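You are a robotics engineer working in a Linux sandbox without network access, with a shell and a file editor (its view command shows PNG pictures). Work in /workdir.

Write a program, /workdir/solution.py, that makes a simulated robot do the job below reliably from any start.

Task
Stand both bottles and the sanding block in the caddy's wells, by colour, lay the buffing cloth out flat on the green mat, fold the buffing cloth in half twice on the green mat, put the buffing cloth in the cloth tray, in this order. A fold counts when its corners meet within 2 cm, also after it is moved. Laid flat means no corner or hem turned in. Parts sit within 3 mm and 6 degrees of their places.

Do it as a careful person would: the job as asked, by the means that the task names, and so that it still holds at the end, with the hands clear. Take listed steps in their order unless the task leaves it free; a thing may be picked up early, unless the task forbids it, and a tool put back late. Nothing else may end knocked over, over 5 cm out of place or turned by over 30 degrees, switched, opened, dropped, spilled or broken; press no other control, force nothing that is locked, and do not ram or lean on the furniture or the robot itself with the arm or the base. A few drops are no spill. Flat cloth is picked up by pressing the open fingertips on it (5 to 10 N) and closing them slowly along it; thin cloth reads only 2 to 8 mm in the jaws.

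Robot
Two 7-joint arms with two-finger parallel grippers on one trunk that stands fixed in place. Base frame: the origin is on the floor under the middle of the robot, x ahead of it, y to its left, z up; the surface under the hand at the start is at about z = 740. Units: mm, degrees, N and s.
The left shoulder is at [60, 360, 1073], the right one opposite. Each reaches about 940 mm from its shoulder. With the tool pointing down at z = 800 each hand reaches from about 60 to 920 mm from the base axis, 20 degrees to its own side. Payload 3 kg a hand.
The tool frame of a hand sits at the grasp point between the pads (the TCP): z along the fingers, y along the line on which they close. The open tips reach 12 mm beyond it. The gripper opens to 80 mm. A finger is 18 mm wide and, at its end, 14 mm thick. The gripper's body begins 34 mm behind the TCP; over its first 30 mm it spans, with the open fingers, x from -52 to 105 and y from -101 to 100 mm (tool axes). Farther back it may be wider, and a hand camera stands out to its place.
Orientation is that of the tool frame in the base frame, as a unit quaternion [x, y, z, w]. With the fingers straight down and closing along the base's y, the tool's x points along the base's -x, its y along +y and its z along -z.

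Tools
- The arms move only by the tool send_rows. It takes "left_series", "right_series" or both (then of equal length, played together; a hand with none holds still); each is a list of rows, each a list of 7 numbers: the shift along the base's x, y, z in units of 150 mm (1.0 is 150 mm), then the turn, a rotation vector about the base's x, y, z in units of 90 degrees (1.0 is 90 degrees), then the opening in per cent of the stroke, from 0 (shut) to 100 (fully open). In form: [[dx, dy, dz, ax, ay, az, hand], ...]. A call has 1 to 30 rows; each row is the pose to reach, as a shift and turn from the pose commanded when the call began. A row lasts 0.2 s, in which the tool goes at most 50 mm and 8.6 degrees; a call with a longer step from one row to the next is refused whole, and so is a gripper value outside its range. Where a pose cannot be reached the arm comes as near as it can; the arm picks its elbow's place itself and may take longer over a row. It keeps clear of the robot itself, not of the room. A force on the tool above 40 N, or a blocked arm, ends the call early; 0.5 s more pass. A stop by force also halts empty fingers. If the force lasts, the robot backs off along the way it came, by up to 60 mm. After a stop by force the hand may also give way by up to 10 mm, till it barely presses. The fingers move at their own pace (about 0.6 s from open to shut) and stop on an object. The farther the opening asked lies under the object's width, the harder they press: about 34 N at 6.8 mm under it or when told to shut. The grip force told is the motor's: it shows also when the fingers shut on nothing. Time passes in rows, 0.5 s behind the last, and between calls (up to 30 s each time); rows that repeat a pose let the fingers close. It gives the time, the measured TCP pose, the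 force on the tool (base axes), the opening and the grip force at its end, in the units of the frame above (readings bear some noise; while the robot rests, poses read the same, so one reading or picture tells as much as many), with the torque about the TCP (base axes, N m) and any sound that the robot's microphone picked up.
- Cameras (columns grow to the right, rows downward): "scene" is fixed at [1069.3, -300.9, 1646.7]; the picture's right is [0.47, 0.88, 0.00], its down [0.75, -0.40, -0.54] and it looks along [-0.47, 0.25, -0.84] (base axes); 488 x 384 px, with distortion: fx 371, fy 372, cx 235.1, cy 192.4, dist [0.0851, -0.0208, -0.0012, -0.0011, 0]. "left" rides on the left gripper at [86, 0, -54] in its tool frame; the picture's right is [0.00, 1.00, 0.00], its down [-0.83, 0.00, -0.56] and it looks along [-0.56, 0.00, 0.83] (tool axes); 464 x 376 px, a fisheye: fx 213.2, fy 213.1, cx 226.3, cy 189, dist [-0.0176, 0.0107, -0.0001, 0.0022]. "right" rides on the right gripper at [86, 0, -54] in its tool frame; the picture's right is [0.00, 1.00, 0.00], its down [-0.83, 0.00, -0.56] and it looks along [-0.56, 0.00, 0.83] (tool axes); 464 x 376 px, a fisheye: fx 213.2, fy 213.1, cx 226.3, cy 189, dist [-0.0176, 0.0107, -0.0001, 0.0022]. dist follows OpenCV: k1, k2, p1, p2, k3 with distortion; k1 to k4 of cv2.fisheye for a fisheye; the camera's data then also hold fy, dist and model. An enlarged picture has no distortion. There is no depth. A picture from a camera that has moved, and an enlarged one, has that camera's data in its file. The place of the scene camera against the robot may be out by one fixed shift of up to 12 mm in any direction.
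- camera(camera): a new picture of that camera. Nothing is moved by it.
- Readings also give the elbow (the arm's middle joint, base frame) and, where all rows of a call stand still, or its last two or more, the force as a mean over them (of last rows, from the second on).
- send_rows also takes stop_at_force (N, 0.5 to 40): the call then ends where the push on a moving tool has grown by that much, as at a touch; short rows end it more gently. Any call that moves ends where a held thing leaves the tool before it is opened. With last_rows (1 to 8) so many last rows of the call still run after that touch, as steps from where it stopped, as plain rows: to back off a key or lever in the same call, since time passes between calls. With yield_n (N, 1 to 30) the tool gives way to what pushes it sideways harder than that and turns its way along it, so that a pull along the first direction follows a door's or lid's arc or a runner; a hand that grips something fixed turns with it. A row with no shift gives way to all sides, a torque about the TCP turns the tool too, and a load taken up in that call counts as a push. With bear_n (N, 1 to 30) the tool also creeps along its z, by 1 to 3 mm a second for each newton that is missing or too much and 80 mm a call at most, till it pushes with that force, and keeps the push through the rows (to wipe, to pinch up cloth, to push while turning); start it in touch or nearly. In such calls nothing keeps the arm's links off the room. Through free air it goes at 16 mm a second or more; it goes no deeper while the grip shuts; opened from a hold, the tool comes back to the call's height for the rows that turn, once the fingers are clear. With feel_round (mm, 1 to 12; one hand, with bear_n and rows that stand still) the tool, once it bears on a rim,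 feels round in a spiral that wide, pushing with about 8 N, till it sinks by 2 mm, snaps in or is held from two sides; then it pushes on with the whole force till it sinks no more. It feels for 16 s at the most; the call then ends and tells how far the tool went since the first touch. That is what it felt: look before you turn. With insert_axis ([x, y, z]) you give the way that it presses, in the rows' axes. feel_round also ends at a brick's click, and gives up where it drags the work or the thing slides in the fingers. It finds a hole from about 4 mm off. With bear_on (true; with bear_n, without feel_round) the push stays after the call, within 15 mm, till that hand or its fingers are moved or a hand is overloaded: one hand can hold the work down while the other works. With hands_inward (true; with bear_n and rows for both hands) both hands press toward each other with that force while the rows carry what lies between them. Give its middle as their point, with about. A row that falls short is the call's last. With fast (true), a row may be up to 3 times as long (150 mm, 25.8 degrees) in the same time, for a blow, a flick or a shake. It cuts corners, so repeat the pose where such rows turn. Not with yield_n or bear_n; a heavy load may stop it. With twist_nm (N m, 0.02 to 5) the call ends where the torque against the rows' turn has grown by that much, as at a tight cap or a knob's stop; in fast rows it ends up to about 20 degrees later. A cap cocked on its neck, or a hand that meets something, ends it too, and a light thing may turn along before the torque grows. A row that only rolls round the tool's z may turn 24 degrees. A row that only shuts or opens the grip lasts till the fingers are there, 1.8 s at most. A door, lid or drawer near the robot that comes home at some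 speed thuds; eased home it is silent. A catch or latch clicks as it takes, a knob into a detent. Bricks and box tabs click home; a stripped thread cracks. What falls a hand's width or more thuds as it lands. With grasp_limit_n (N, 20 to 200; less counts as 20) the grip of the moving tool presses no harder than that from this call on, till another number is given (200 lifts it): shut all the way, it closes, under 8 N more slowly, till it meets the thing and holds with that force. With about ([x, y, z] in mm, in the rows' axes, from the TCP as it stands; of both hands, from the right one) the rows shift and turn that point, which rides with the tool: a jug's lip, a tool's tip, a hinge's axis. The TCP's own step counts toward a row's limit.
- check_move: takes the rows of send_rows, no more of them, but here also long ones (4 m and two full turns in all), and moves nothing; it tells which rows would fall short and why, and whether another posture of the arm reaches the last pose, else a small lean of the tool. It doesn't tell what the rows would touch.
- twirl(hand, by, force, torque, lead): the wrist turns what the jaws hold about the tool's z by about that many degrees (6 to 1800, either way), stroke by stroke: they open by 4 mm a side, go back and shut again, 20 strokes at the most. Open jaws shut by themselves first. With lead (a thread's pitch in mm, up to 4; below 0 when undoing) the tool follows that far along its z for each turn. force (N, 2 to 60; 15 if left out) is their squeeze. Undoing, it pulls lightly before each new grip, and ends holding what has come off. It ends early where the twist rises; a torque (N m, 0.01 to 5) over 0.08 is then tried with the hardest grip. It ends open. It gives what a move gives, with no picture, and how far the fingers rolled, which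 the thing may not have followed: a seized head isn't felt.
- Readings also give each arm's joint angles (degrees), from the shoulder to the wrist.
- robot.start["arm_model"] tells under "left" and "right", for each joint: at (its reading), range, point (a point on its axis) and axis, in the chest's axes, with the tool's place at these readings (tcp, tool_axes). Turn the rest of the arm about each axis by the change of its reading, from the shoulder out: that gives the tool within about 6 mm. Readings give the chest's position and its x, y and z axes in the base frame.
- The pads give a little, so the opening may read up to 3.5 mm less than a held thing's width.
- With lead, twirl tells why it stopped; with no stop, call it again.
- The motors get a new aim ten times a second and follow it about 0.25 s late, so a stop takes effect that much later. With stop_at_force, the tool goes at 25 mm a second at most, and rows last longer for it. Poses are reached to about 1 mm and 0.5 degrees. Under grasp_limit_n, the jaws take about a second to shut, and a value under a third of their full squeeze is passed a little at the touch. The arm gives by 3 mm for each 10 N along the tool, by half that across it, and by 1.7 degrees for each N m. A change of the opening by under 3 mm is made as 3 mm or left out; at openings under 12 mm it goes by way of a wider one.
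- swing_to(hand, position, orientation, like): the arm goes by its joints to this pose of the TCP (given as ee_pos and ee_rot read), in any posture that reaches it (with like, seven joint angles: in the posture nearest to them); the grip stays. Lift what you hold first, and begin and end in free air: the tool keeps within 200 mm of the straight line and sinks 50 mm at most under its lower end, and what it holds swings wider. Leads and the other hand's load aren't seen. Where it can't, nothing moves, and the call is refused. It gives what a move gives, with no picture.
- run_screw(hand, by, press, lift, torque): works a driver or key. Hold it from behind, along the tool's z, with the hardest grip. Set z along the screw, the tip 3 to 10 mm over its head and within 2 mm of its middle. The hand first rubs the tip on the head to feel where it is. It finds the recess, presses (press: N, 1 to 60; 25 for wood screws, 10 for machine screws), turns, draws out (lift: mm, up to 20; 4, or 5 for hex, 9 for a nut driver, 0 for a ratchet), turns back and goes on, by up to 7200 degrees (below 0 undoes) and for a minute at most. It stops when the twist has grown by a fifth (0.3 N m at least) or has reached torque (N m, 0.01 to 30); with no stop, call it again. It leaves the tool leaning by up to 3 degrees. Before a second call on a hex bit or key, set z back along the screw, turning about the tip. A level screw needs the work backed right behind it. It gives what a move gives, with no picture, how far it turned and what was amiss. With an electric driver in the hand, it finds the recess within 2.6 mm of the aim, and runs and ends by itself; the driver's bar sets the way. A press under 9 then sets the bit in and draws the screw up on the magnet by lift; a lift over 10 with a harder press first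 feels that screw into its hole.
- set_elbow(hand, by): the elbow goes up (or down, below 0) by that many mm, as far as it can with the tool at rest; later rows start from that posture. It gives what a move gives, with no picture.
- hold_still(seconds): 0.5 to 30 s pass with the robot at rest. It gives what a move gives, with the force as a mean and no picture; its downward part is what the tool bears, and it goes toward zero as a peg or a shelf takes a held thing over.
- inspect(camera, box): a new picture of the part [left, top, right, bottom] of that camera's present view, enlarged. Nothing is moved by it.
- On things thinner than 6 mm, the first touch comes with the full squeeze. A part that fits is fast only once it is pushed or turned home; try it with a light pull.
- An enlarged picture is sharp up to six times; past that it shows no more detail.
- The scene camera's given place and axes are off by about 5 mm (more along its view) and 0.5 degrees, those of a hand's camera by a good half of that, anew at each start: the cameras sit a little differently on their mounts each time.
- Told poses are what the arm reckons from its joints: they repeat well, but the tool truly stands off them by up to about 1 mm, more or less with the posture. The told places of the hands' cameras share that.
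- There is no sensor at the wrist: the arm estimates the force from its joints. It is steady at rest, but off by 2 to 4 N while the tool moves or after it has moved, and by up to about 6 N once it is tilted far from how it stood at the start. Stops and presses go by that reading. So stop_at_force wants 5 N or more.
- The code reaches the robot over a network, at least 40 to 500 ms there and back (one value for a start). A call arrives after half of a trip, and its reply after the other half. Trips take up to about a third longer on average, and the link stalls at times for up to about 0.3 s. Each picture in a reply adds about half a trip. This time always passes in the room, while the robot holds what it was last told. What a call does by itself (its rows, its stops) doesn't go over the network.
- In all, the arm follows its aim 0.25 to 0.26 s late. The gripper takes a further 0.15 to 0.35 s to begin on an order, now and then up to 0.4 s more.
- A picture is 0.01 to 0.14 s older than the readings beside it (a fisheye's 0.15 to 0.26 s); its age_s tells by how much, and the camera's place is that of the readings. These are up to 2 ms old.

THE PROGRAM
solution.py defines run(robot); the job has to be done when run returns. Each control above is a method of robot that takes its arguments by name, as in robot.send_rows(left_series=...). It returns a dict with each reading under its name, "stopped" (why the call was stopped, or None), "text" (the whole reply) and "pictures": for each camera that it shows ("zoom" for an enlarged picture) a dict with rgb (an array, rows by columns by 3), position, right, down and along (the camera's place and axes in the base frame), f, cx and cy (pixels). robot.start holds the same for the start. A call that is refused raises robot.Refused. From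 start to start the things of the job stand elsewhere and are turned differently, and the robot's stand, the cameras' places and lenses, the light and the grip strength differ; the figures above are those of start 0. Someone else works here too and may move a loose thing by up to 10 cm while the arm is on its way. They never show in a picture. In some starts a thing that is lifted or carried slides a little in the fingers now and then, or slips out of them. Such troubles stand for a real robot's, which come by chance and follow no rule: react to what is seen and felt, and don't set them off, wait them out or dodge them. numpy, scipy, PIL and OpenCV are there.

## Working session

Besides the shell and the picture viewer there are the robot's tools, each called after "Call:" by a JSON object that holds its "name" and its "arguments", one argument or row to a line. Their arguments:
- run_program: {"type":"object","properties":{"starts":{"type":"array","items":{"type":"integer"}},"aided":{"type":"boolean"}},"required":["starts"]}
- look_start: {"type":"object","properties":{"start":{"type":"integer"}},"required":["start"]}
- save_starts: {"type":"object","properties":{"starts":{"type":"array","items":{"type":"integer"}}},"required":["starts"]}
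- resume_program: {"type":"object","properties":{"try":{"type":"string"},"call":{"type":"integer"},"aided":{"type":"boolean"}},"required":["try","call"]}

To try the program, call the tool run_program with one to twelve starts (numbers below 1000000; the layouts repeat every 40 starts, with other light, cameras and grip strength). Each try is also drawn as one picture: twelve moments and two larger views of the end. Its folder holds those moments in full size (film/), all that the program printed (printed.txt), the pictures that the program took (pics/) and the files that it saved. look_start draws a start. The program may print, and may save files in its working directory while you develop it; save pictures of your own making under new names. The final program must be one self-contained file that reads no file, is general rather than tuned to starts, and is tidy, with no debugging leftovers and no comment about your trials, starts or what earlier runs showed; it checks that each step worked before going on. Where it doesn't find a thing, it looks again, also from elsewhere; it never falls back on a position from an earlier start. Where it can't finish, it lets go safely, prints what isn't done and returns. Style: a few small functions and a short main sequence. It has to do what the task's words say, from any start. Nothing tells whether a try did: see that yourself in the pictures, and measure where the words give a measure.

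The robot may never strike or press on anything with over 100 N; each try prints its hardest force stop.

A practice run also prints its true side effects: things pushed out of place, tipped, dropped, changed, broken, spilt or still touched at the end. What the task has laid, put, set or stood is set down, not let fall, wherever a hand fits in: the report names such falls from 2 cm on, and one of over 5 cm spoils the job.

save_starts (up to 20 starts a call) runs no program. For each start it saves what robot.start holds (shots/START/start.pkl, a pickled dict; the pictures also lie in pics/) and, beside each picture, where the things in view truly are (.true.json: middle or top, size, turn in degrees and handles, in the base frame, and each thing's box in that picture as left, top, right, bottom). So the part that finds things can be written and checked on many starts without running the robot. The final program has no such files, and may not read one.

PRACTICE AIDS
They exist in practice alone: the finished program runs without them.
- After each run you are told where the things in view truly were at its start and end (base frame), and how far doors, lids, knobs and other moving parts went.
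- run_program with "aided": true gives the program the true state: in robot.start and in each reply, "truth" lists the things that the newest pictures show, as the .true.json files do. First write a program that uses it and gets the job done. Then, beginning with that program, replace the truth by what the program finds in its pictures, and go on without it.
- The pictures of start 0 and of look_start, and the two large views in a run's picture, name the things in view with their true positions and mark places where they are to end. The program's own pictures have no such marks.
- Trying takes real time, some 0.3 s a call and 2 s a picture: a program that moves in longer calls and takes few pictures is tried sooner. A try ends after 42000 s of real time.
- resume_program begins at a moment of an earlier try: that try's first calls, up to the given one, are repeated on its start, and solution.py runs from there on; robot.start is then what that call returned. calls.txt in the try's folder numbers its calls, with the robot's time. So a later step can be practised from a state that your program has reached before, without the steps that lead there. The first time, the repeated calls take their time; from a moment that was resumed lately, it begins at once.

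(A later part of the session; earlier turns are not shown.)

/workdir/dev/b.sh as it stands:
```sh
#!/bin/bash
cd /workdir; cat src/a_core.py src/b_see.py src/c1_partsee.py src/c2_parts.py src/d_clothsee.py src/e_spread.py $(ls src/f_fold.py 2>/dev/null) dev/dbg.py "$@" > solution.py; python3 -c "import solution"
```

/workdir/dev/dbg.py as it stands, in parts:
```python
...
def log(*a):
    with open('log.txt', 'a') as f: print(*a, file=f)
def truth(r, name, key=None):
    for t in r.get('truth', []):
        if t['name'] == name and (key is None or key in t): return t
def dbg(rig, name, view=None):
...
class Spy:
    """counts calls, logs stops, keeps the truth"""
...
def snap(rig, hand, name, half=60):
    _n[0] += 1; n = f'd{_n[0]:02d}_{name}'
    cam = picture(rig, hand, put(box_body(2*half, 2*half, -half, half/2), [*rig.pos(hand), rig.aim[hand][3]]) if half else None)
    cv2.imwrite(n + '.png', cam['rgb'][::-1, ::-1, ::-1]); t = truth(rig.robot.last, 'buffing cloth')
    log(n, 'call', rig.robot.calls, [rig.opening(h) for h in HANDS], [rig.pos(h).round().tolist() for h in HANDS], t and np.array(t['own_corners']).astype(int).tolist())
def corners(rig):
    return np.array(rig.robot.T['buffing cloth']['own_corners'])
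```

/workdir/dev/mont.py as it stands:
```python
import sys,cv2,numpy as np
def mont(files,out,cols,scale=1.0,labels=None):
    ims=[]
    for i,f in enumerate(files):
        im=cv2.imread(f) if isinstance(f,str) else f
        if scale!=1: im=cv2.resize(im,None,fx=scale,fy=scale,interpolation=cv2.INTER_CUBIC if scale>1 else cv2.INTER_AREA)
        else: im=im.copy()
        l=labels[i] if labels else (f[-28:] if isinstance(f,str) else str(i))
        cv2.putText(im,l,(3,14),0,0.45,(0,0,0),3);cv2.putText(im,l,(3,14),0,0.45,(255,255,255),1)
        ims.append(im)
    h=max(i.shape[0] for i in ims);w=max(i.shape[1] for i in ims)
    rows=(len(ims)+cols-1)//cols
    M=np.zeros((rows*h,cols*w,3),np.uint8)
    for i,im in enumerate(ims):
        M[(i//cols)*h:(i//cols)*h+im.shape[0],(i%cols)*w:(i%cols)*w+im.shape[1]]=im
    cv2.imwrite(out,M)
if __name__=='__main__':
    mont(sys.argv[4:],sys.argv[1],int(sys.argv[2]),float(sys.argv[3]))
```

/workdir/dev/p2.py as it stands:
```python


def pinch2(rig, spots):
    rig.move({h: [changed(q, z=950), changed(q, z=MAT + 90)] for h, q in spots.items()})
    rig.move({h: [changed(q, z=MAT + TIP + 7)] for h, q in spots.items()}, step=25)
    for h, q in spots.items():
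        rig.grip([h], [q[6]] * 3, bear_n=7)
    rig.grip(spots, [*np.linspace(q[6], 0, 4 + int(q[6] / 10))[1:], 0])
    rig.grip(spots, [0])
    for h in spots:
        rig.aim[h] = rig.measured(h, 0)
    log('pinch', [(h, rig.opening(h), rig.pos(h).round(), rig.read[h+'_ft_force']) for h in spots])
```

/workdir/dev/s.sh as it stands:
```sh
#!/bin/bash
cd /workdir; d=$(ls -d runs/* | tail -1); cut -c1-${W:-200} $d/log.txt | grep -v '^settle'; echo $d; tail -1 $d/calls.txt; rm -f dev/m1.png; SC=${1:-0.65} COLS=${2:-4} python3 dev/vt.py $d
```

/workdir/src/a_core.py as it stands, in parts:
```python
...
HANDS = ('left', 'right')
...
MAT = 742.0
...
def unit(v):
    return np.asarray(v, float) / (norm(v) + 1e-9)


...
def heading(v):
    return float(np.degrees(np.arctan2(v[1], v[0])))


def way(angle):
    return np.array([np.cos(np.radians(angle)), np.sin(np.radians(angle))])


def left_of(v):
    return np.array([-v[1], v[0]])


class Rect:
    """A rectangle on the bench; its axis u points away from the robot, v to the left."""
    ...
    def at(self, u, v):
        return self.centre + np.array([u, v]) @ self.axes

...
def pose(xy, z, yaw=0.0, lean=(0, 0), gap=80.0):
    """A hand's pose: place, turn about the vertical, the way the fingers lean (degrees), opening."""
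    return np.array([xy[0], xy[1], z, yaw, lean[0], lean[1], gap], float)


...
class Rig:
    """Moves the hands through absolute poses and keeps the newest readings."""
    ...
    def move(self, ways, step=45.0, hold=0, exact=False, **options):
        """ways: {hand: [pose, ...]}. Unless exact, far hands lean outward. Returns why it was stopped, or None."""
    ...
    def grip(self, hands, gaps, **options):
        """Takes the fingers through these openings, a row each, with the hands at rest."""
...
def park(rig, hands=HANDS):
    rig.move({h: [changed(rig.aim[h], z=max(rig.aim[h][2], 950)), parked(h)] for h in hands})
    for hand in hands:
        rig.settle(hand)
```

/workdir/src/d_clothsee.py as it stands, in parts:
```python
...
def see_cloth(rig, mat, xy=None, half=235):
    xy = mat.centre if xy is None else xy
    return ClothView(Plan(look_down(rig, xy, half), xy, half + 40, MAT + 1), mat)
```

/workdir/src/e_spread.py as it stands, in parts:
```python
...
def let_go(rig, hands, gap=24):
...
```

Call:
{"name": "resume_program", "arguments": {
  "try": "021_start0",
  "call": 94,
  "aided": true
}}

```text
start 0: the program ran to its end; ended at 277 s after 19 calls; force stops 0; side effects: none; picture: runs/028_start0/film.png
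truly, at the start (base frame, mm): polish bottle middle [852.0, -316.0, 790.0], turned -155.0 degrees; sealant bottle middle [525.0, -319.0, 786.0], turned 58.0 degrees; sanding block middle [676.0, -437.0, 763.0], turned -91.0 degrees; buffing cloth middle [568.0, 45.0, 763.0], its own corners [[608.0, -19.0, 743.0], [663.0, 52.0, 767.0], [519.0, 28.0, 743.0], [504.0, -41.0, 753.0]], 22% lying open; green mat top [609.0, -15.0, 742.0], turned 90.0 degrees; cloth tray top [691.0, 353.0, 744.0], turned 73.0 degrees; polishing caddy middle [680.0, -285.0, 754.0], turned -180.0 degrees; red plug middle [583.0, -530.0, 746.0], turned 90.0 degrees; right lamp cluster middle [485.0, -601.0, 804.0], turned 90.0 degrees; red plug middle [583.0, -580.0, 746.0], turned 90.0 degrees; red test lead middle [702.0, -555.0, 742.0]; cloth tray middle [691.0, 353.0, 752.0], turned 73.0 degrees; blue plug middle [583.0, -630.0, 746.0], turned 90.0 degrees; blue plug middle [583.0, -680.0, 746.0], turned 90.0 degrees
truly, at the end (base frame, mm): polish bottle middle [852.0, -316.0, 790.0], turned -155.0 degrees; sealant bottle middle [525.0, -319.0, 786.0], turned 58.0 degrees; sanding block middle [676.0, -437.0, 763.0], turned -91.0 degrees; buffing cloth middle [656.0, -79.0, 750.0], its own corners [[752.0, 3.0, 743.0], [705.0, -169.0, 745.0], [716.0, -160.0, 748.0], [685.0, -180.0, 770.0]], 32% lying open; green mat top [609.0, -15.0, 742.0], turned 90.0 degrees; cloth tray top [691.0, 353.0, 744.0], turned 73.0 degrees
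real 46
```

```bash
cd /workdir; cat runs/027*/log.txt runs/028*/log.txt | cut -c1-200; rm -f dev/m1.png; SC=0.7 COLS=4 python3 dev/vt.py runs/027* runs/028*
```

```text
[[725.0, 119.0], [705.0, -168.0], [709.0, -170.0], [725.0, 122.0]]
  STOP call 9 stopped in row 7 (left hand): the held thing left the tool; the commanded pose is now the measured one
pinch [('left', 2.5, array([663., 105., 757.]), [0.2, -0.2, 1.9])]
d01_pinched call 11 [2.5, 39.7] [[663.0, 105.0, 757.0], [647.0, -133.0, 757.0]] [[714, 121, 743], [706, -168, 745], [710, -170, 747], [713, 126, 744]]
d02_top call 14 [2.5, 79.6] [[653.0, -23.0, 872.0], [520.0, -330.0, 1189.0]] [[719, 120, 750], [706, -168, 744], [710, -169, 745], [699, -1, 869]]
d03_end call 16 [2.5, 79.6] [[644.0, -154.0, 766.0], [520.0, -330.0, 1189.0]] [[751, -1, 743], [706, -169, 743], [710, -169, 744], [694, -132, 761]]
d04_top t 289.0 call 21 [80.0, 79.6] [[751, -1, 743], [706, -168, 744], [710, -169, 745], [689, -181, 765]] 0.31
[[725.0, 119.0], [705.0, -168.0], [709.0, -170.0], [725.0, 122.0]]
pinch [('left', 2.5, array([664., 107., 756.]), [-0.4, 2.5, 8.6])]
d01_pinched call 10 [2.5, 79.6] [[664.0, 107.0, 756.0], [520.0, -329.0, 1190.0]] [[711, 121, 746], [705, -168, 745], [716, -159, 749], [709, 132, 747]]
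d02_top call 12 [2.3, 79.6] [[651.0, -23.0, 869.0], [521.0, -329.0, 1190.0]] [[721, 120, 746], [705, -168, 746], [716, -160, 750], [696, -1, 866]]
d03_end call 14 [2.5, 79.6] [[644.0, -154.0, 766.0], [521.0, -330.0, 1190.0]] [[752, 3, 743], [705, -169, 743], [716, -161, 745], [695, -135, 762]]
d04_top t 276.9 call 19 [80.0, 79.6] [[752, 3, 743], [705, -169, 745], [716, -160, 748], [685, -180, 770]] 0.32
```

View /workdir/dev/m1.png

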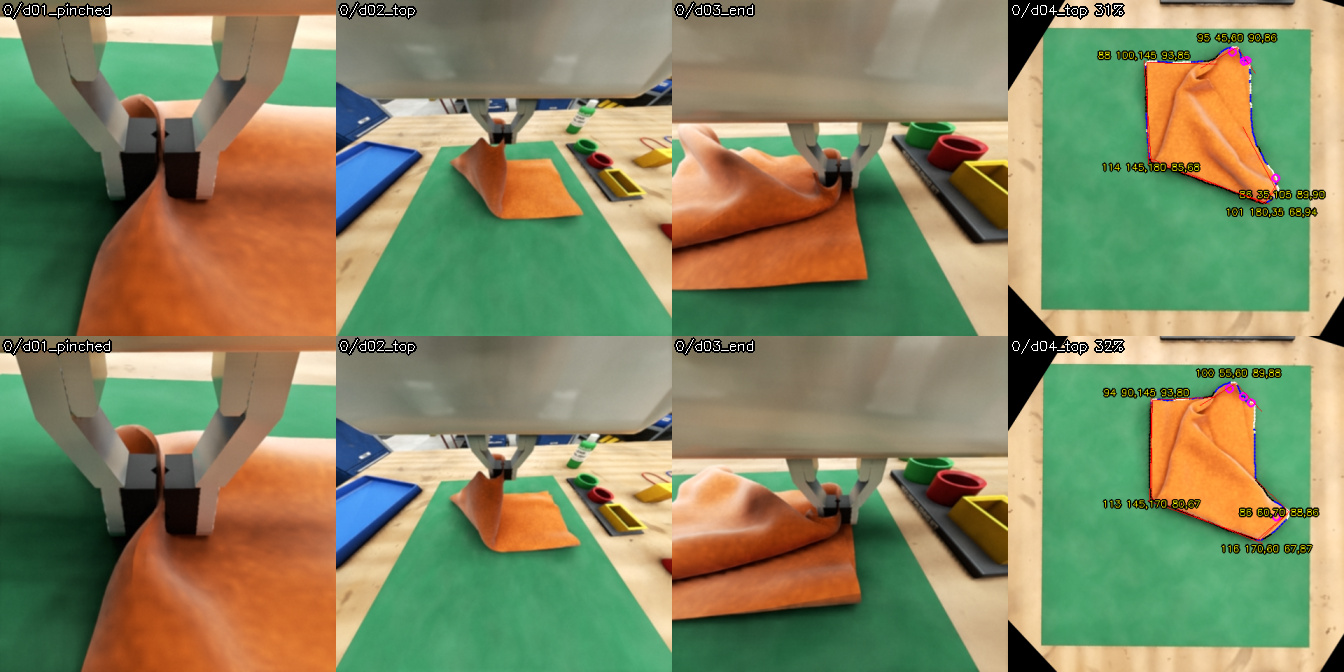

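```bash
cd /workdir && cat > dev/f8.py <<'EOF'

def run(robot):
    robot=Spy(robot); rig=Rig(robot); robot.rig=rig
    m=truth(robot.start,'green mat'); mat=Rect(m['top'],m['yaw'],m['size']); rig.mat_dbg=(mat.centre,mat.angle,mat.size)
    t=robot.T['cloth tray_top']; tray=Rect(t['top'],t['yaw'],t['size'])
    v=see_cloth(rig,mat)
    P=np.array([c.tip for c in v.corners if c.angle<115]); P=P[np.argsort(P[:,1])][:2]; K,S=P[np.argsort(P[:,0])]; log(K,S)
    park(rig)
    n=unit(S-K); f=left_of(n); d0=unit(n-f); c0=unit(n+f)
    pinch2(rig,{'right':pose(S-25*d0,MAT,heading(-d0),-18*d0,gap=80),'left':pose(K+10*c0,MAT,heading(d0),18*d0,gap=40)})
    for h in HANDS: snap(rig,h,'pinched',30)
    q0={h:rig.aim[h].copy() for h in HANDS}; m0=(q0['left'][:2]+q0['right'][:2])/2
    def carry(sts,**kw):
        W={h:[] for h in HANDS}
        for xy,z,turn in sts:
            c,s=way(turn); R=np.array([[c,s],[-s,c]])
            for h,q in q0.items(): W[h].append(pose(xy+(q[:2]-m0)@R,MAT+15+z,q[3]+turn,q[4:6]@R,0))
        r=rig.move(W,**kw)
    a=mat.at(-150,0); u=mat.axes[0]; T=mat.angle-heading(f)
    carry([(m0+20*f,50,0)],step=15)
    carry([(m0+100*f,200,0),(m0+130*f,305,0)],step=25)
    carry([(m0+130*f+(a-30*u-m0-130*f)*t,305,T*t) for t in np.linspace(0,1,15)[1:]],hold=8)
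    dbg(rig,'hang'); snap(rig,'right','hang',0)
    carry([(a+10*u,270,T),(a+150*u,140,T)],step=20)
    snap(rig,'right','half',0); snap(rig,'left','half',0)
    C=corners(rig); low=C[C[:,2]<780][:,:2].mean(0); high=C[C[:,2]>=780][:,:2].mean(0)
    e=a+150*u+low-high
    carry([(a+150*u+(e-a-150*u)*s,8+132*(1-s**1.3),T) for s in np.linspace(0,1,9)[1:]],step=20)
    snap(rig,'right','end',50)
    rig.grip(HANDS,[20,40]); let_go(rig,HANDS,70)
    v=see_cloth(rig,mat); dbg(rig,'top',v)
    print('real',round(time.time()-_T0))
EOF
python3 - <<'EOF'
s=open('/workdir/dev/p2.py').read()
s=s.replace("    rig.grip(spots, [*np.linspace(q[6], 0, 4 + int(q[6] / 10))[1:], 0])\n","    rig.read=rig.robot.send_rows(**{h+'_series':[[0,0,0,0,0,0,float(x/.8)] for x in [*np.linspace(q[6],0,11)[1:],0]] for h,q in spots.items()})\n")
open('/workdir/dev/p2.py','w').write(s)
EOF
dev/b.sh dev/p2.py dev/f8.py
```

```text
(no output)
```

Call:
{"name": "resume_program", "arguments": {
  "try": "021_start0",
  "call": 94,
  "aided": true
}}

```text
start 0: the program ran to its end; ended at 301 s after 30 calls; force stops 0; side effects: none; picture: runs/029_start0/film.png
truly, at the start (base frame, mm): polish bottle middle [852.0, -316.0, 790.0], turned -155.0 degrees; sealant bottle middle [525.0, -319.0, 786.0], turned 58.0 degrees; sanding block middle [676.0, -437.0, 763.0], turned -91.0 degrees; buffing cloth middle [568.0, 45.0, 763.0], its own corners [[608.0, -19.0, 743.0], [663.0, 52.0, 767.0], [519.0, 28.0, 743.0], [504.0, -41.0, 753.0]], 22% lying open; green mat top [609.0, -15.0, 742.0], turned 90.0 degrees; cloth tray top [691.0, 353.0, 744.0], turned 73.0 degrees; polishing caddy middle [680.0, -285.0, 754.0], turned -180.0 degrees; red plug middle [583.0, -530.0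, 746.0], turned 90.0 degrees; right lamp cluster middle [485.0, -601.0, 804.0], turned 90.0 degrees; red plug middle [583.0, -580.0, 746.0], turned 90.0 degrees; red test lead middle [702.0, -555.0, 742.0]; cloth tray middle [691.0, 353.0, 752.0], turned 73.0 degrees; blue plug middle [583.0, -630.0, 746.0], turned 90.0 degrees; blue plug middle [583.0, -680.0, 746.0], turned 90.0 degrees
truly, at the end (base frame, mm): polish bottle middle [852.0, -316.0, 790.0], turned -155.0 degrees; sealant bottle middle [525.0, -319.0, 786.0], turned 58.0 degrees; sanding block middle [676.0, -437.0, 763.0], turned -91.0 degrees; buffing cloth middle [587.0, 22.0, 750.0], its own corners [[507.0, -14.0, 743.0], [503.0, -17.0, 744.0], [509.0, -21.0, 758.0], [544.0, -43.0, 743.0]], 23% lying open; green mat top [609.0, -15.0, 742.0], turned 90.0 degrees; cloth tray top [691.0, 353.0, 744.0], turned 73.0 degrees
real 125
```

```bash
/workdir/dev/s.sh 0.75
```

```text
[ 563.96727338 -165.46868959] [ 712.4003557  -169.94015764]
  STOP call 11 stopped in row 8 (left hand): the held thing left the tool; the commanded pose is now the measured one
pinch [('right', 2.7, array([ 693., -150.,  757.]), [-2.7, 0.0, 1.4]), ('left', 2.3, array([ 576., -159.,  759.]), [2.9, 0.8, 1.9])]
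d01_pinched call 13 [2.3, 2.7] [[576.0, -159.0, 759.0], [693.0, -150.0, 757.0]] [[725, 114, 743], [700, -168, 746], [695, -153, 752], [728, 103, 746]]
d02_pinched call 14 [2.3, 2.7] [[576.0, -159.0, 759.0], [693.0, -150.0, 757.0]] [[725, 114, 743], [700, -168, 746], [695, -153, 752], [728, 103, 746]]
d03_hang t 279.6 call 18 [2.1, 2.7] [[461, -19, 790], [418, -81, 1051], [434, -75, 1058], [474, -49, 803]] 0.13
d04_hang call 19 [2.1, 2.7] [[423.0, 42.0, 1061.0], [436.0, -74.0, 1063.0]] [[462, -19, 790], [418, -81, 1051], [434, -75, 1058], [474, -49, 803]]
d05_half call 21 [2.1, 2.7] [[602.0, 44.0, 898.0], [615.0, -73.0, 898.0]] [[517, -21, 743], [598, -81, 885], [614, -75, 892], [537, -42, 745]]
d06_half call 22 [2.1, 2.7] [[602.0, 44.0, 898.0], [615.0, -73.0, 898.0]] [[517, -21, 743], [598, -81, 885], [613, -75, 892], [537, -42, 745]]
d07_end call 24 [2.1, 2.7] [[524.0, 90.0, 764.0], [538.0, -27.0, 767.0]] [[507, -14, 743], [520, -34, 755], [536, -29, 762], [544, -42, 743]]
d08_top t 300.3 call 30 [79.0, 79.6] [[507, -14, 743], [503, -17, 744], [509, -21, 758], [544, -43, 743]] 0.23
runs/029_start0
124 300.5 s inspect
```

View /workdir/dev/m1.png

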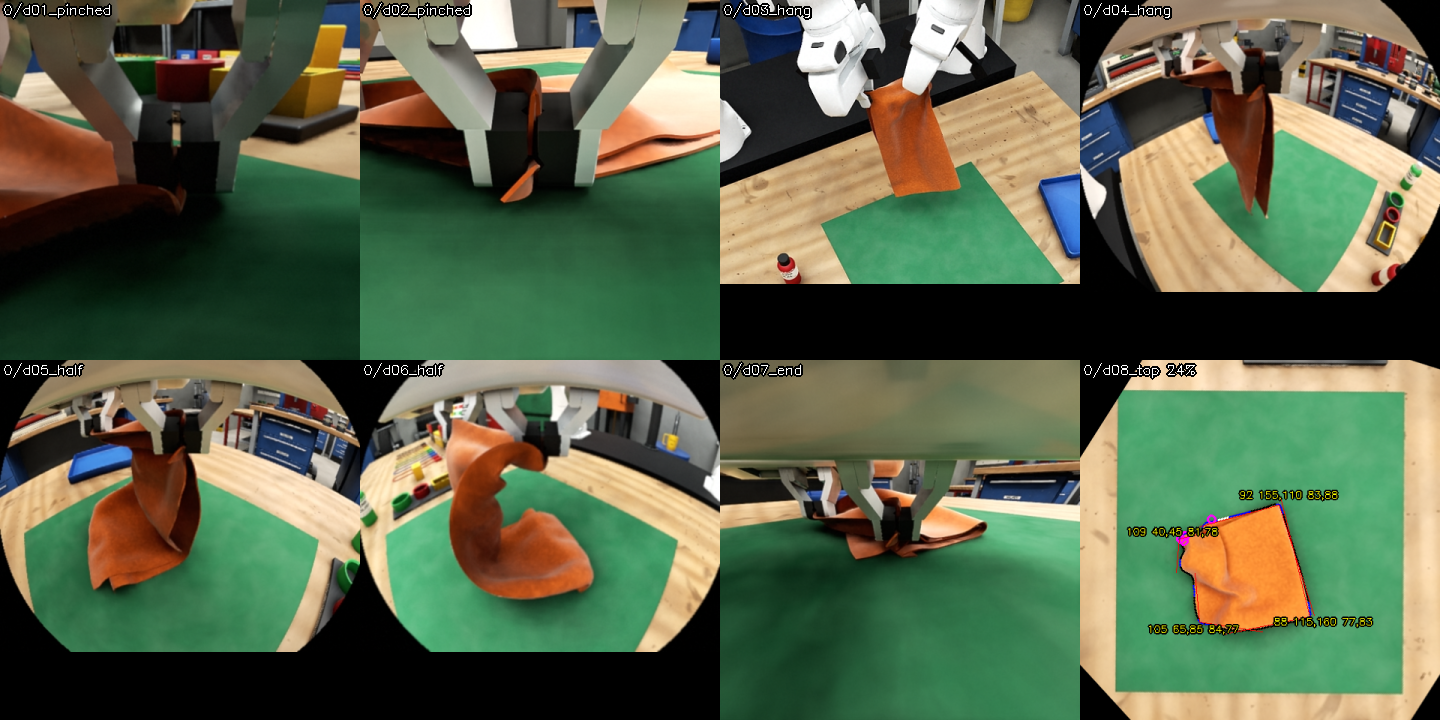

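```bash
cd /workdir && cat > dev/f9.py <<'EOF'

def run(robot):
    robot=Spy(robot); rig=Rig(robot); robot.rig=rig
    m=truth(robot.start,'green mat'); mat=Rect(m['top'],m['yaw'],m['size']); rig.mat_dbg=(mat.centre,mat.angle,mat.size)
    C=corners(rig)[:,:2]; src=(C[0]+C[3])/2; dst=(C[1]+C[2])/2
    h='right'
    f=unit(dst-src); n=left_of(f); y0=heading(n)
    p=(src+dst)/2-ALONG*n
    pinch2(rig,{h:pose(p,MAT,y0,gap=G)})
    snap(rig,h,'pinched',50)
    rig.move({h:[pose(p,MAT+160,y0,gap=0)]},step=15,hold=4)
    snap(rig,h,'hang',0); dbg(rig,'hang')
    rig.move({h:[pose(p,MAT+135,y0,gap=0)]+[pose(p+135*np.sin(a)*f,MAT+20+112*np.cos(a),y0,gap=0) for a in np.linspace(0.2,np.pi/2,9)]},step=20)
    snap(rig,h,'end',80)
    let_go(rig,[h],70)
    v=see_cloth(rig,mat); dbg(rig,'top',v)
    print('real',round(time.time()-_T0))
ALONG,G=55,78
EOF
dev/b.sh dev/p2.py dev/f9.py
```

```text
(no output)
```

Call:
{"name": "resume_program", "arguments": {
  "try": "021_start0",
  "call": 94,
  "aided": true
}}

```text
start 0: the program ran to its end; ended at 274 s after 18 calls; force stops 0; side effects: none; picture: runs/030_start0/film.png
truly, at the start (base frame, mm): polish bottle middle [852.0, -316.0, 790.0], turned -155.0 degrees; sealant bottle middle [525.0, -319.0, 786.0], turned 58.0 degrees; sanding block middle [676.0, -437.0, 763.0], turned -91.0 degrees; buffing cloth middle [568.0, 45.0, 763.0], its own corners [[608.0, -19.0, 743.0], [663.0, 52.0, 767.0], [519.0, 28.0, 743.0], [504.0, -41.0, 753.0]], 22% lying open; green mat top [609.0, -15.0, 742.0], turned 90.0 degrees; cloth tray top [691.0, 353.0, 744.0], turned 73.0 degrees; polishing caddy middle [680.0, -285.0, 754.0], turned -180.0 degrees; red plug middle [583.0, -530.0, 746.0], turned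 90.0 degrees; right lamp cluster middle [485.0, -601.0, 804.0], turned 90.0 degrees; red plug middle [583.0, -580.0, 746.0], turned 90.0 degrees; red test lead middle [702.0, -555.0, 742.0]; cloth tray middle [691.0, 353.0, 752.0], turned 73.0 degrees; blue plug middle [583.0, -630.0, 746.0], turned 90.0 degrees; blue plug middle [583.0, -680.0, 746.0], turned 90.0 degrees
truly, at the end (base frame, mm): polish bottle middle [852.0, -316.0, 790.0], turned -155.0 degrees; sealant bottle middle [525.0, -319.0, 786.0], turned 58.0 degrees; sanding block middle [676.0, -437.0, 763.0], turned -91.0 degrees; buffing cloth middle [668.0, -78.0, 752.0], its own corners [[781.0, 54.0, 754.0], [705.0, -169.0, 743.0], [719.0, -53.0, 745.0], [719.0, -48.0, 747.0]], 27% lying open; green mat top [609.0, -15.0, 742.0], turned 90.0 degrees; cloth tray top [691.0, 353.0, 744.0], turned 73.0 degrees
real 59
```

```bash
/workdir/dev/s.sh 0.7 5
```

```text
pinch [('right', 2.7, array([663., -21., 756.]), [0.9, -1.1, 6.5])]
d01_pinched call 9 [80.0, 2.7] [[520.0, 330.0, 1190.0], [663.0, -21.0, 756.0]] [[725, 119, 743], [704, -168, 748], [715, -136, 748], [726, 89, 749]]
d02_hang call 11 [80.0, 2.7] [[520.0, 329.0, 1190.0], [660.0, -21.0, 896.0]] [[725, 119, 744], [704, -168, 747], [713, -42, 764], [709, -16, 764]]
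d03_hang t 262.5 call 12 [80.0, 2.7] [[725, 119, 744], [704, -168, 747], [714, -39, 764], [709, -13, 764]] 0.27
d04_end call 14 [80.0, 2.7] [[520.0, 329.0, 1190.0], [653.0, -156.0, 763.0]] [[786, 46, 747], [705, -169, 743], [718, -55, 745], [717, -53, 746]]
d05_top t 273.3 call 18 [80.0, 77.9] [[781, 54, 754], [705, -169, 743], [719, -53, 745], [719, -48, 747]] 0.27
runs/030_start0
112 273.5 s inspect
```

View /workdir/dev/m1.png

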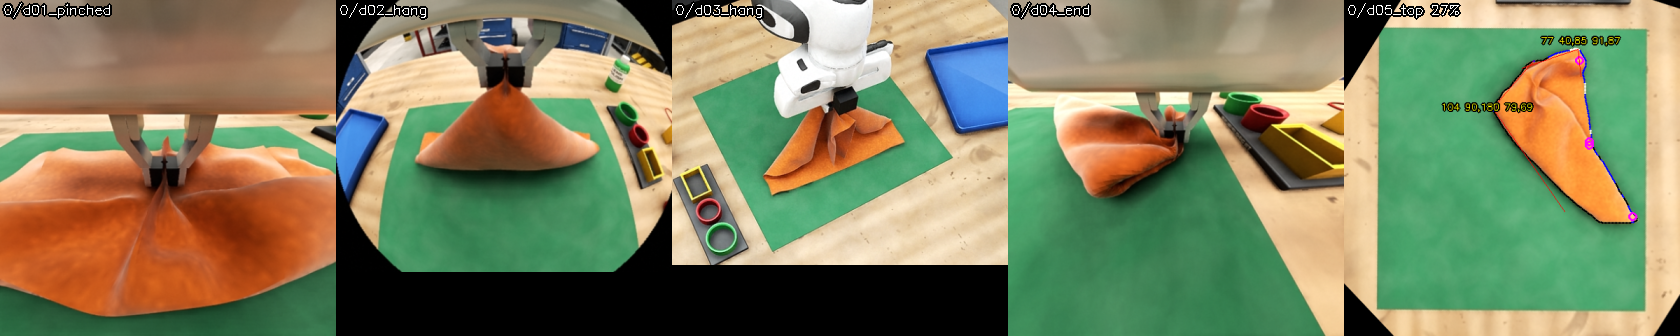

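```bash
cd /workdir && ls src dev && wc -l src/*.py && cat src/a_core.py
```

```text
dev:
b.sh
base.py
col.py
dbg.py
e1.py
e10.py
e2.py
e3.py
e4.py
e5.py
e6.py
e7.py
e8.py
e9.py
f1.py
f2.py
f3.py
f4.py
f5.py
f6.py
f7.py
f8.py
f9.py
m1.png
m2.png
meas.py
mont.py
p2.py
s.sh
t1.py
t2.py
t3.py
t4.py
t5.py
tab.py
tab2.py
vp.py
vt.py

src:
a_core.py
b_see.py
c1_partsee.py
c2_parts.py
d_clothsee.py
e_spread.py
  263 src/a_core.py
  187 src/b_see.py
  212 src/c1_partsee.py
  204 src/c2_parts.py
  104 src/d_clothsee.py
  162 src/e_spread.py
 1132 total
import itertools

import cv2
import numpy as np
from scipy import ndimage, optimize
from scipy.spatial.transform import Rotation as Rot

HANDS = ('left', 'right')
SIDE = {'left': 1, 'right': -1}
OTHER = {'left': 'right', 'right': 'left'}
SHOULDER = {h: np.array([60.0, 360.0 * SIDE[h], 1073.0]) for h in HANDS}
UPPER_ARM, FOREARM = 327.0, 393.0
ARM_SPAN = 703.0        # shoulder to wrist, a little short of the stretched arm
TIP = 12.0              # fingertips beyond the TCP
BENCH = 740.0
MAT = 742.0
TRAY_SIZE, TRAY_FLOOR, TRAY_RIM = 210.0, 744.0, 765.0
CLEAR = 1190.0          # TCP height above everything on the bench
LENS = np.array([86.0, 0.0, -54.0])     # hand camera in the tool frame


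class Failed(Exception):
    """A step could not be done."""


# ---------------------------------------------------------------- geometry

def norm(v):
    return float(np.linalg.norm(v))


def unit(v):
    return np.asarray(v, float) / (norm(v) + 1e-9)


def wrap(angle, period=360):
    return (angle + period / 2) % period - period / 2


def heading(v):
    return float(np.degrees(np.arctan2(v[1], v[0])))


def way(angle):
    return np.array([np.cos(np.radians(angle)), np.sin(np.radians(angle))])


def left_of(v):
    return np.array([-v[1], v[0]])


class Rect:
    """A rectangle on the bench; its axis u points away from the robot, v to the left."""

    def __init__(self, centre, angle, size):
        quarter = round(angle / 90)
        self.centre, self.angle = np.asarray(centre[:2], float), angle - 90 * quarter
        self.size = np.array(size[::-1] if quarter % 2 else size, float)
        self.axes = np.array([way(self.angle), way(self.angle + 90)])

    def at(self, u, v):
        return self.centre + np.array([u, v]) @ self.axes

    def local(self, xy):
        return (np.asarray(xy) - self.centre) @ self.axes.T

    def inset(self, xy):
        """How far inside the border points lie."""
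        return (self.size / 2 - np.abs(self.local(xy))).min(-1)


def pose(xy, z, yaw=0.0, lean=(0, 0), gap=80.0):
    """A hand's pose: place, turn about the vertical, the way the fingers lean (degrees), opening."""
    return np.array([xy[0], xy[1], z, yaw, lean[0], lean[1], gap], float)


def changed(q, xy=None, z=None, yaw=None, lean=None, gap=None):
    q = q.copy()
    for where, value in ((slice(0, 2), xy), (2, z), (3, yaw), (slice(4, 6), lean), (6, gap)):
        if value is not None:
            q[where] = value
    return q


def tool_rot(q):
    return (Rot.from_rotvec([q[5], -q[4], 0], degrees=True) * Rot.from_euler('z', q[3], degrees=True)
            * Rot.from_quat([0, 1, 0, 0]))


def finger_way(q):
    tilt = np.radians(np.hypot(q[4], q[5]))
    return np.array([*unit(q[4:6]) * np.sin(tilt), -np.cos(tilt)])


def outward(hand, xy):
    return unit(np.asarray(xy[:2]) - SHOULDER[hand][:2])


def nearer_hand(xy):
    return 'left' if xy[1] > 0 else 'right'


def stretch(hand, q):
    """Distance from the shoulder to the wrist that a pose needs."""
    axis = finger_way(q)
    v = q[:3] - 207 * axis - SHOULDER[hand]
    along = v @ axis
    return float(np.hypot(along, norm(v - along * axis) - 88))


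def wrist_bend(hand, q):
    """Angle between the forearm and the fingers; near zero the wrist would have to spin round."""
    lean = q[4:6] @ outward(hand, q)
    wrist = [norm(q[:2] - SHOULDER[hand][:2]), q[2] - SHOULDER[hand][2]] + 207 * way(90 + lean) - 88 * way(lean)
    cosine = (norm(wrist) ** 2 + FOREARM ** 2 - UPPER_ARM ** 2) / (2 * norm(wrist) * FOREARM)
    return 78 + heading(wrist) - np.degrees(np.arccos(min(cosine, 1))) - lean


def leaned_out(hand, q, span=ARM_SPAN):
    """The pose with the fingers leaning outward as far as the arm's length calls for."""
    best = q
    for extra in range(1, 60):
        if stretch(hand, best) <= span:
            break
        trial = changed(q, lean=q[4:6] + extra * outward(hand, q))
        if stretch(hand, trial) > stretch(hand, best):
            break
        best = trial
    return best


def easy_yaw(hand, xy):
    """The yaw at which the last joint is in the middle of its range."""
    return heading(outward(hand, xy)) - 45 * SIDE[hand]


def yaw_for(hand, xy, yaw, period=360):
    return easy_yaw(hand, xy) + wrap(yaw - easy_yaw(hand, xy), period)


def clearance(q, points):
    """How near the fingers, the gripper's body, its camera and the wrist come to any of the points,
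    and all but the fingers to the bench."""
    axes = tool_rot(q).as_matrix()
    local = (points - q[:3]) @ axes
    local[:, 1] = np.abs(local[:, 1])
    pad = q[6] / 2
    boxes = np.array([[(-9, pad, -12), (9, pad + 15, TIP)], [(-12, pad, -34), (12, pad + 28, -12)],
                      [(-36, -101, -110), (36, 101, -34)], [(-52, -32, -110), (105, 32, -34)],
                      [(-60, -60, -280), (60, 60, -110)]])
    outside = np.maximum(boxes[:, None, 0] - local, local - boxes[:, None, 1])
    above = q[2] - BENCH + (boxes[2:] * axes[2]).min(1).sum(1).min()
    return float(min(above, (np.linalg.norm(np.maximum(outside, 0), axis=2) + np.minimum(outside.max(2), 0)).min()))


def awkwardness(hand, q, obstacles):
    """A cost that is small for a roomy pose in easy reach, and over 100 for one that cannot be taken."""
    room, far = clearance(q, obstacles), stretch(hand, q)
    twist = abs(q[3] - easy_yaw(hand, q))
    return (max(0, 20 - room) + 30 * max(0, 6 - room) + 0.2 * max(0, far - ARM_SPAN + 25) + 10 * max(0, far - ARM_SPAN)
            + 0.02 * twist + 4 * max(0, twist - 140) + 2 * max(0, 18 - wrist_bend(hand, q)))


# ---------------------------------------------------------------- the arms

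class Rig:
    """Moves the hands through absolute poses and keeps the newest readings."""

    def __init__(self, robot):
        self.robot = robot
        self.read = robot.start
        self.mount = {h: np.zeros(6) for h in HANDS}
        self.aim = {h: self.measured(h, min(self.opening(h), 80.0)) for h in HANDS}

    def pos(self, hand):
        return np.array(self.read[hand + '_ee_pos'], float)

    def rot(self, hand):
        return Rot.from_quat(self.read[hand + '_ee_rot'])

    def opening(self, hand):
        return float(self.read[hand + '_opening'])

    def measured(self, hand, gap):
        p, axis = self.pos(hand), self.rot(hand).apply([0, 0, 1])
        q = pose(p, p[2], 0, unit(axis[:2]) * np.degrees(np.arccos(np.clip(-axis[2], -1, 1))), gap)
        roll = (tool_rot(q).inv() * self.rot(hand)).as_rotvec(degrees=True)[2]
        return changed(q, yaw=yaw_for(hand, p, -roll))

    def trace(self, ways, step, span):
        """Poses, one a row, along straight lines through each hand's waypoints."""
        now = {h: self.measured(h, self.aim[h][6]) for h in ways}
        rows = {h: [] for h in ways}
        for i in range(max(len(w) for w in ways.values())):
            goal = {h: w[min(i, len(w) - 1)] for h, w in ways.items()}
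            part = np.linspace(0, 1, 41)
            fine = {h: np.array([leaned_out(h, now[h] + (goal[h] - now[h]) * t, span) if t else now[h] for t in part])
                    for h in ways}
            cost = np.full(40, 1e-4)
            for path in fine.values():
                d = np.diff(path, axis=0)
                turn = np.hypot(d[:, 3], np.hypot(d[:, 4], d[:, 5])) + 0.3 * np.hypot(d[:, 4], d[:, 5])
                cost = np.maximum(cost, np.maximum(np.linalg.norm(d[:, :3], axis=1) / step, turn / 7.8))
            run = np.r_[0, np.cumsum(cost)]
            marks = np.linspace(0, run[-1], int(np.ceil(run[-1])) + 1)[1:]
            for h, path in fine.items():
                rows[h] += list(np.array([np.interp(marks, run, column) for column in path.T]).T)
                now[h] = path[-1]
        return rows

    def move(self, ways, step=45.0, hold=0, exact=False, **options):
        """ways: {hand: [pose, ...]}. Unless exact, far hands lean outward. Returns why it was stopped, or None."""
        rows = {h: r + [r[-1]] * hold for h, r in self.trace(ways, step, np.inf if exact else ARM_SPAN).items()}
        base = {h: (self.pos(h), self.rot(h)) for h in ways}
        self.aim.update({h: w[-1].copy() for h, w in ways.items()})
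        for first in range(0, len(next(iter(rows.values()))), 30):
            series = {}
            for h in ways:
                part, (p, r) = rows[h][first:first + 30], base[h]
                series[h + '_series'] = [
                    [*((q[:3] - p) / 150).tolist(), *((tool_rot(q) * r.inv()).as_rotvec(degrees=True) / 90).tolist(),
                     float(np.clip(q[6] / 0.8, 0, 100))] for q in part]
                base[h] = (part[-1][:3], tool_rot(part[-1]))
            self.read = self.robot.send_rows(**series, **options)
            if self.read['stopped'] or any(norm(self.pos(h) - base[h][0]) > 9 for h in ways):
                return self.read['stopped'] or 'out of reach'
        return None

    def rise(self, hand, z):
        return self.move({hand: [changed(self.measured(hand, self.aim[hand][6]), z=z)]}, step=25, exact=True)

    def settle(self, hand, elbow=0):
        """In free air, swings an arm that is wound up or short of its aim into a plain posture,
        with the elbow this far inward."""
        joints, q = self.read[hand + '_joint angles'], leaned_out(hand, self.aim[hand])
        if abs(joints[2] + elbow) > 18 or abs(joints[4]) > 80 or norm(self.pos(hand) - q[:3]) > 9:
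            out = heading(outward(hand, q))
            plain = [elbow - SIDE[hand] * out, joints[1], -elbow, joints[3], 0, 70, float(SIDE[hand] * (q[3] - out))]
            t = self.read['t']  # DBG
            try:
                self.read = self.robot.swing_to(hand=hand, position=q[:3].tolist(),
                                                orientation=tool_rot(q).as_quat().tolist(), like=plain)
            except self.robot.Refused:
                self.aim[hand] = self.measured(hand, q[6])
            log('settle', hand, joints, '->', self.read[hand + '_joint angles'], round(self.read['t'] - t, 1), self.read['stopped'])

    def grip(self, hands, gaps, **options):
        """Takes the fingers through these openings, a row each, with the hands at rest."""
        rows = [[0, 0, 0, 0, 0, 0, float(g / 0.8)] for g in gaps]
        self.read = self.robot.send_rows(**{h + '_series': rows for h in hands}, **options)
        for h in hands:
            self.aim[h][6] = gaps[-1]
        return self.read['stopped']


def parked(hand):
    return pose((520, 330 * SIDE[hand]), CLEAR)


def park(rig, hands=HANDS):
    rig.move({h: [changed(rig.aim[h], z=max(rig.aim[h][2], 950)), parked(h)] for h in hands})
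    for hand in hands:
        rig.settle(hand)
```

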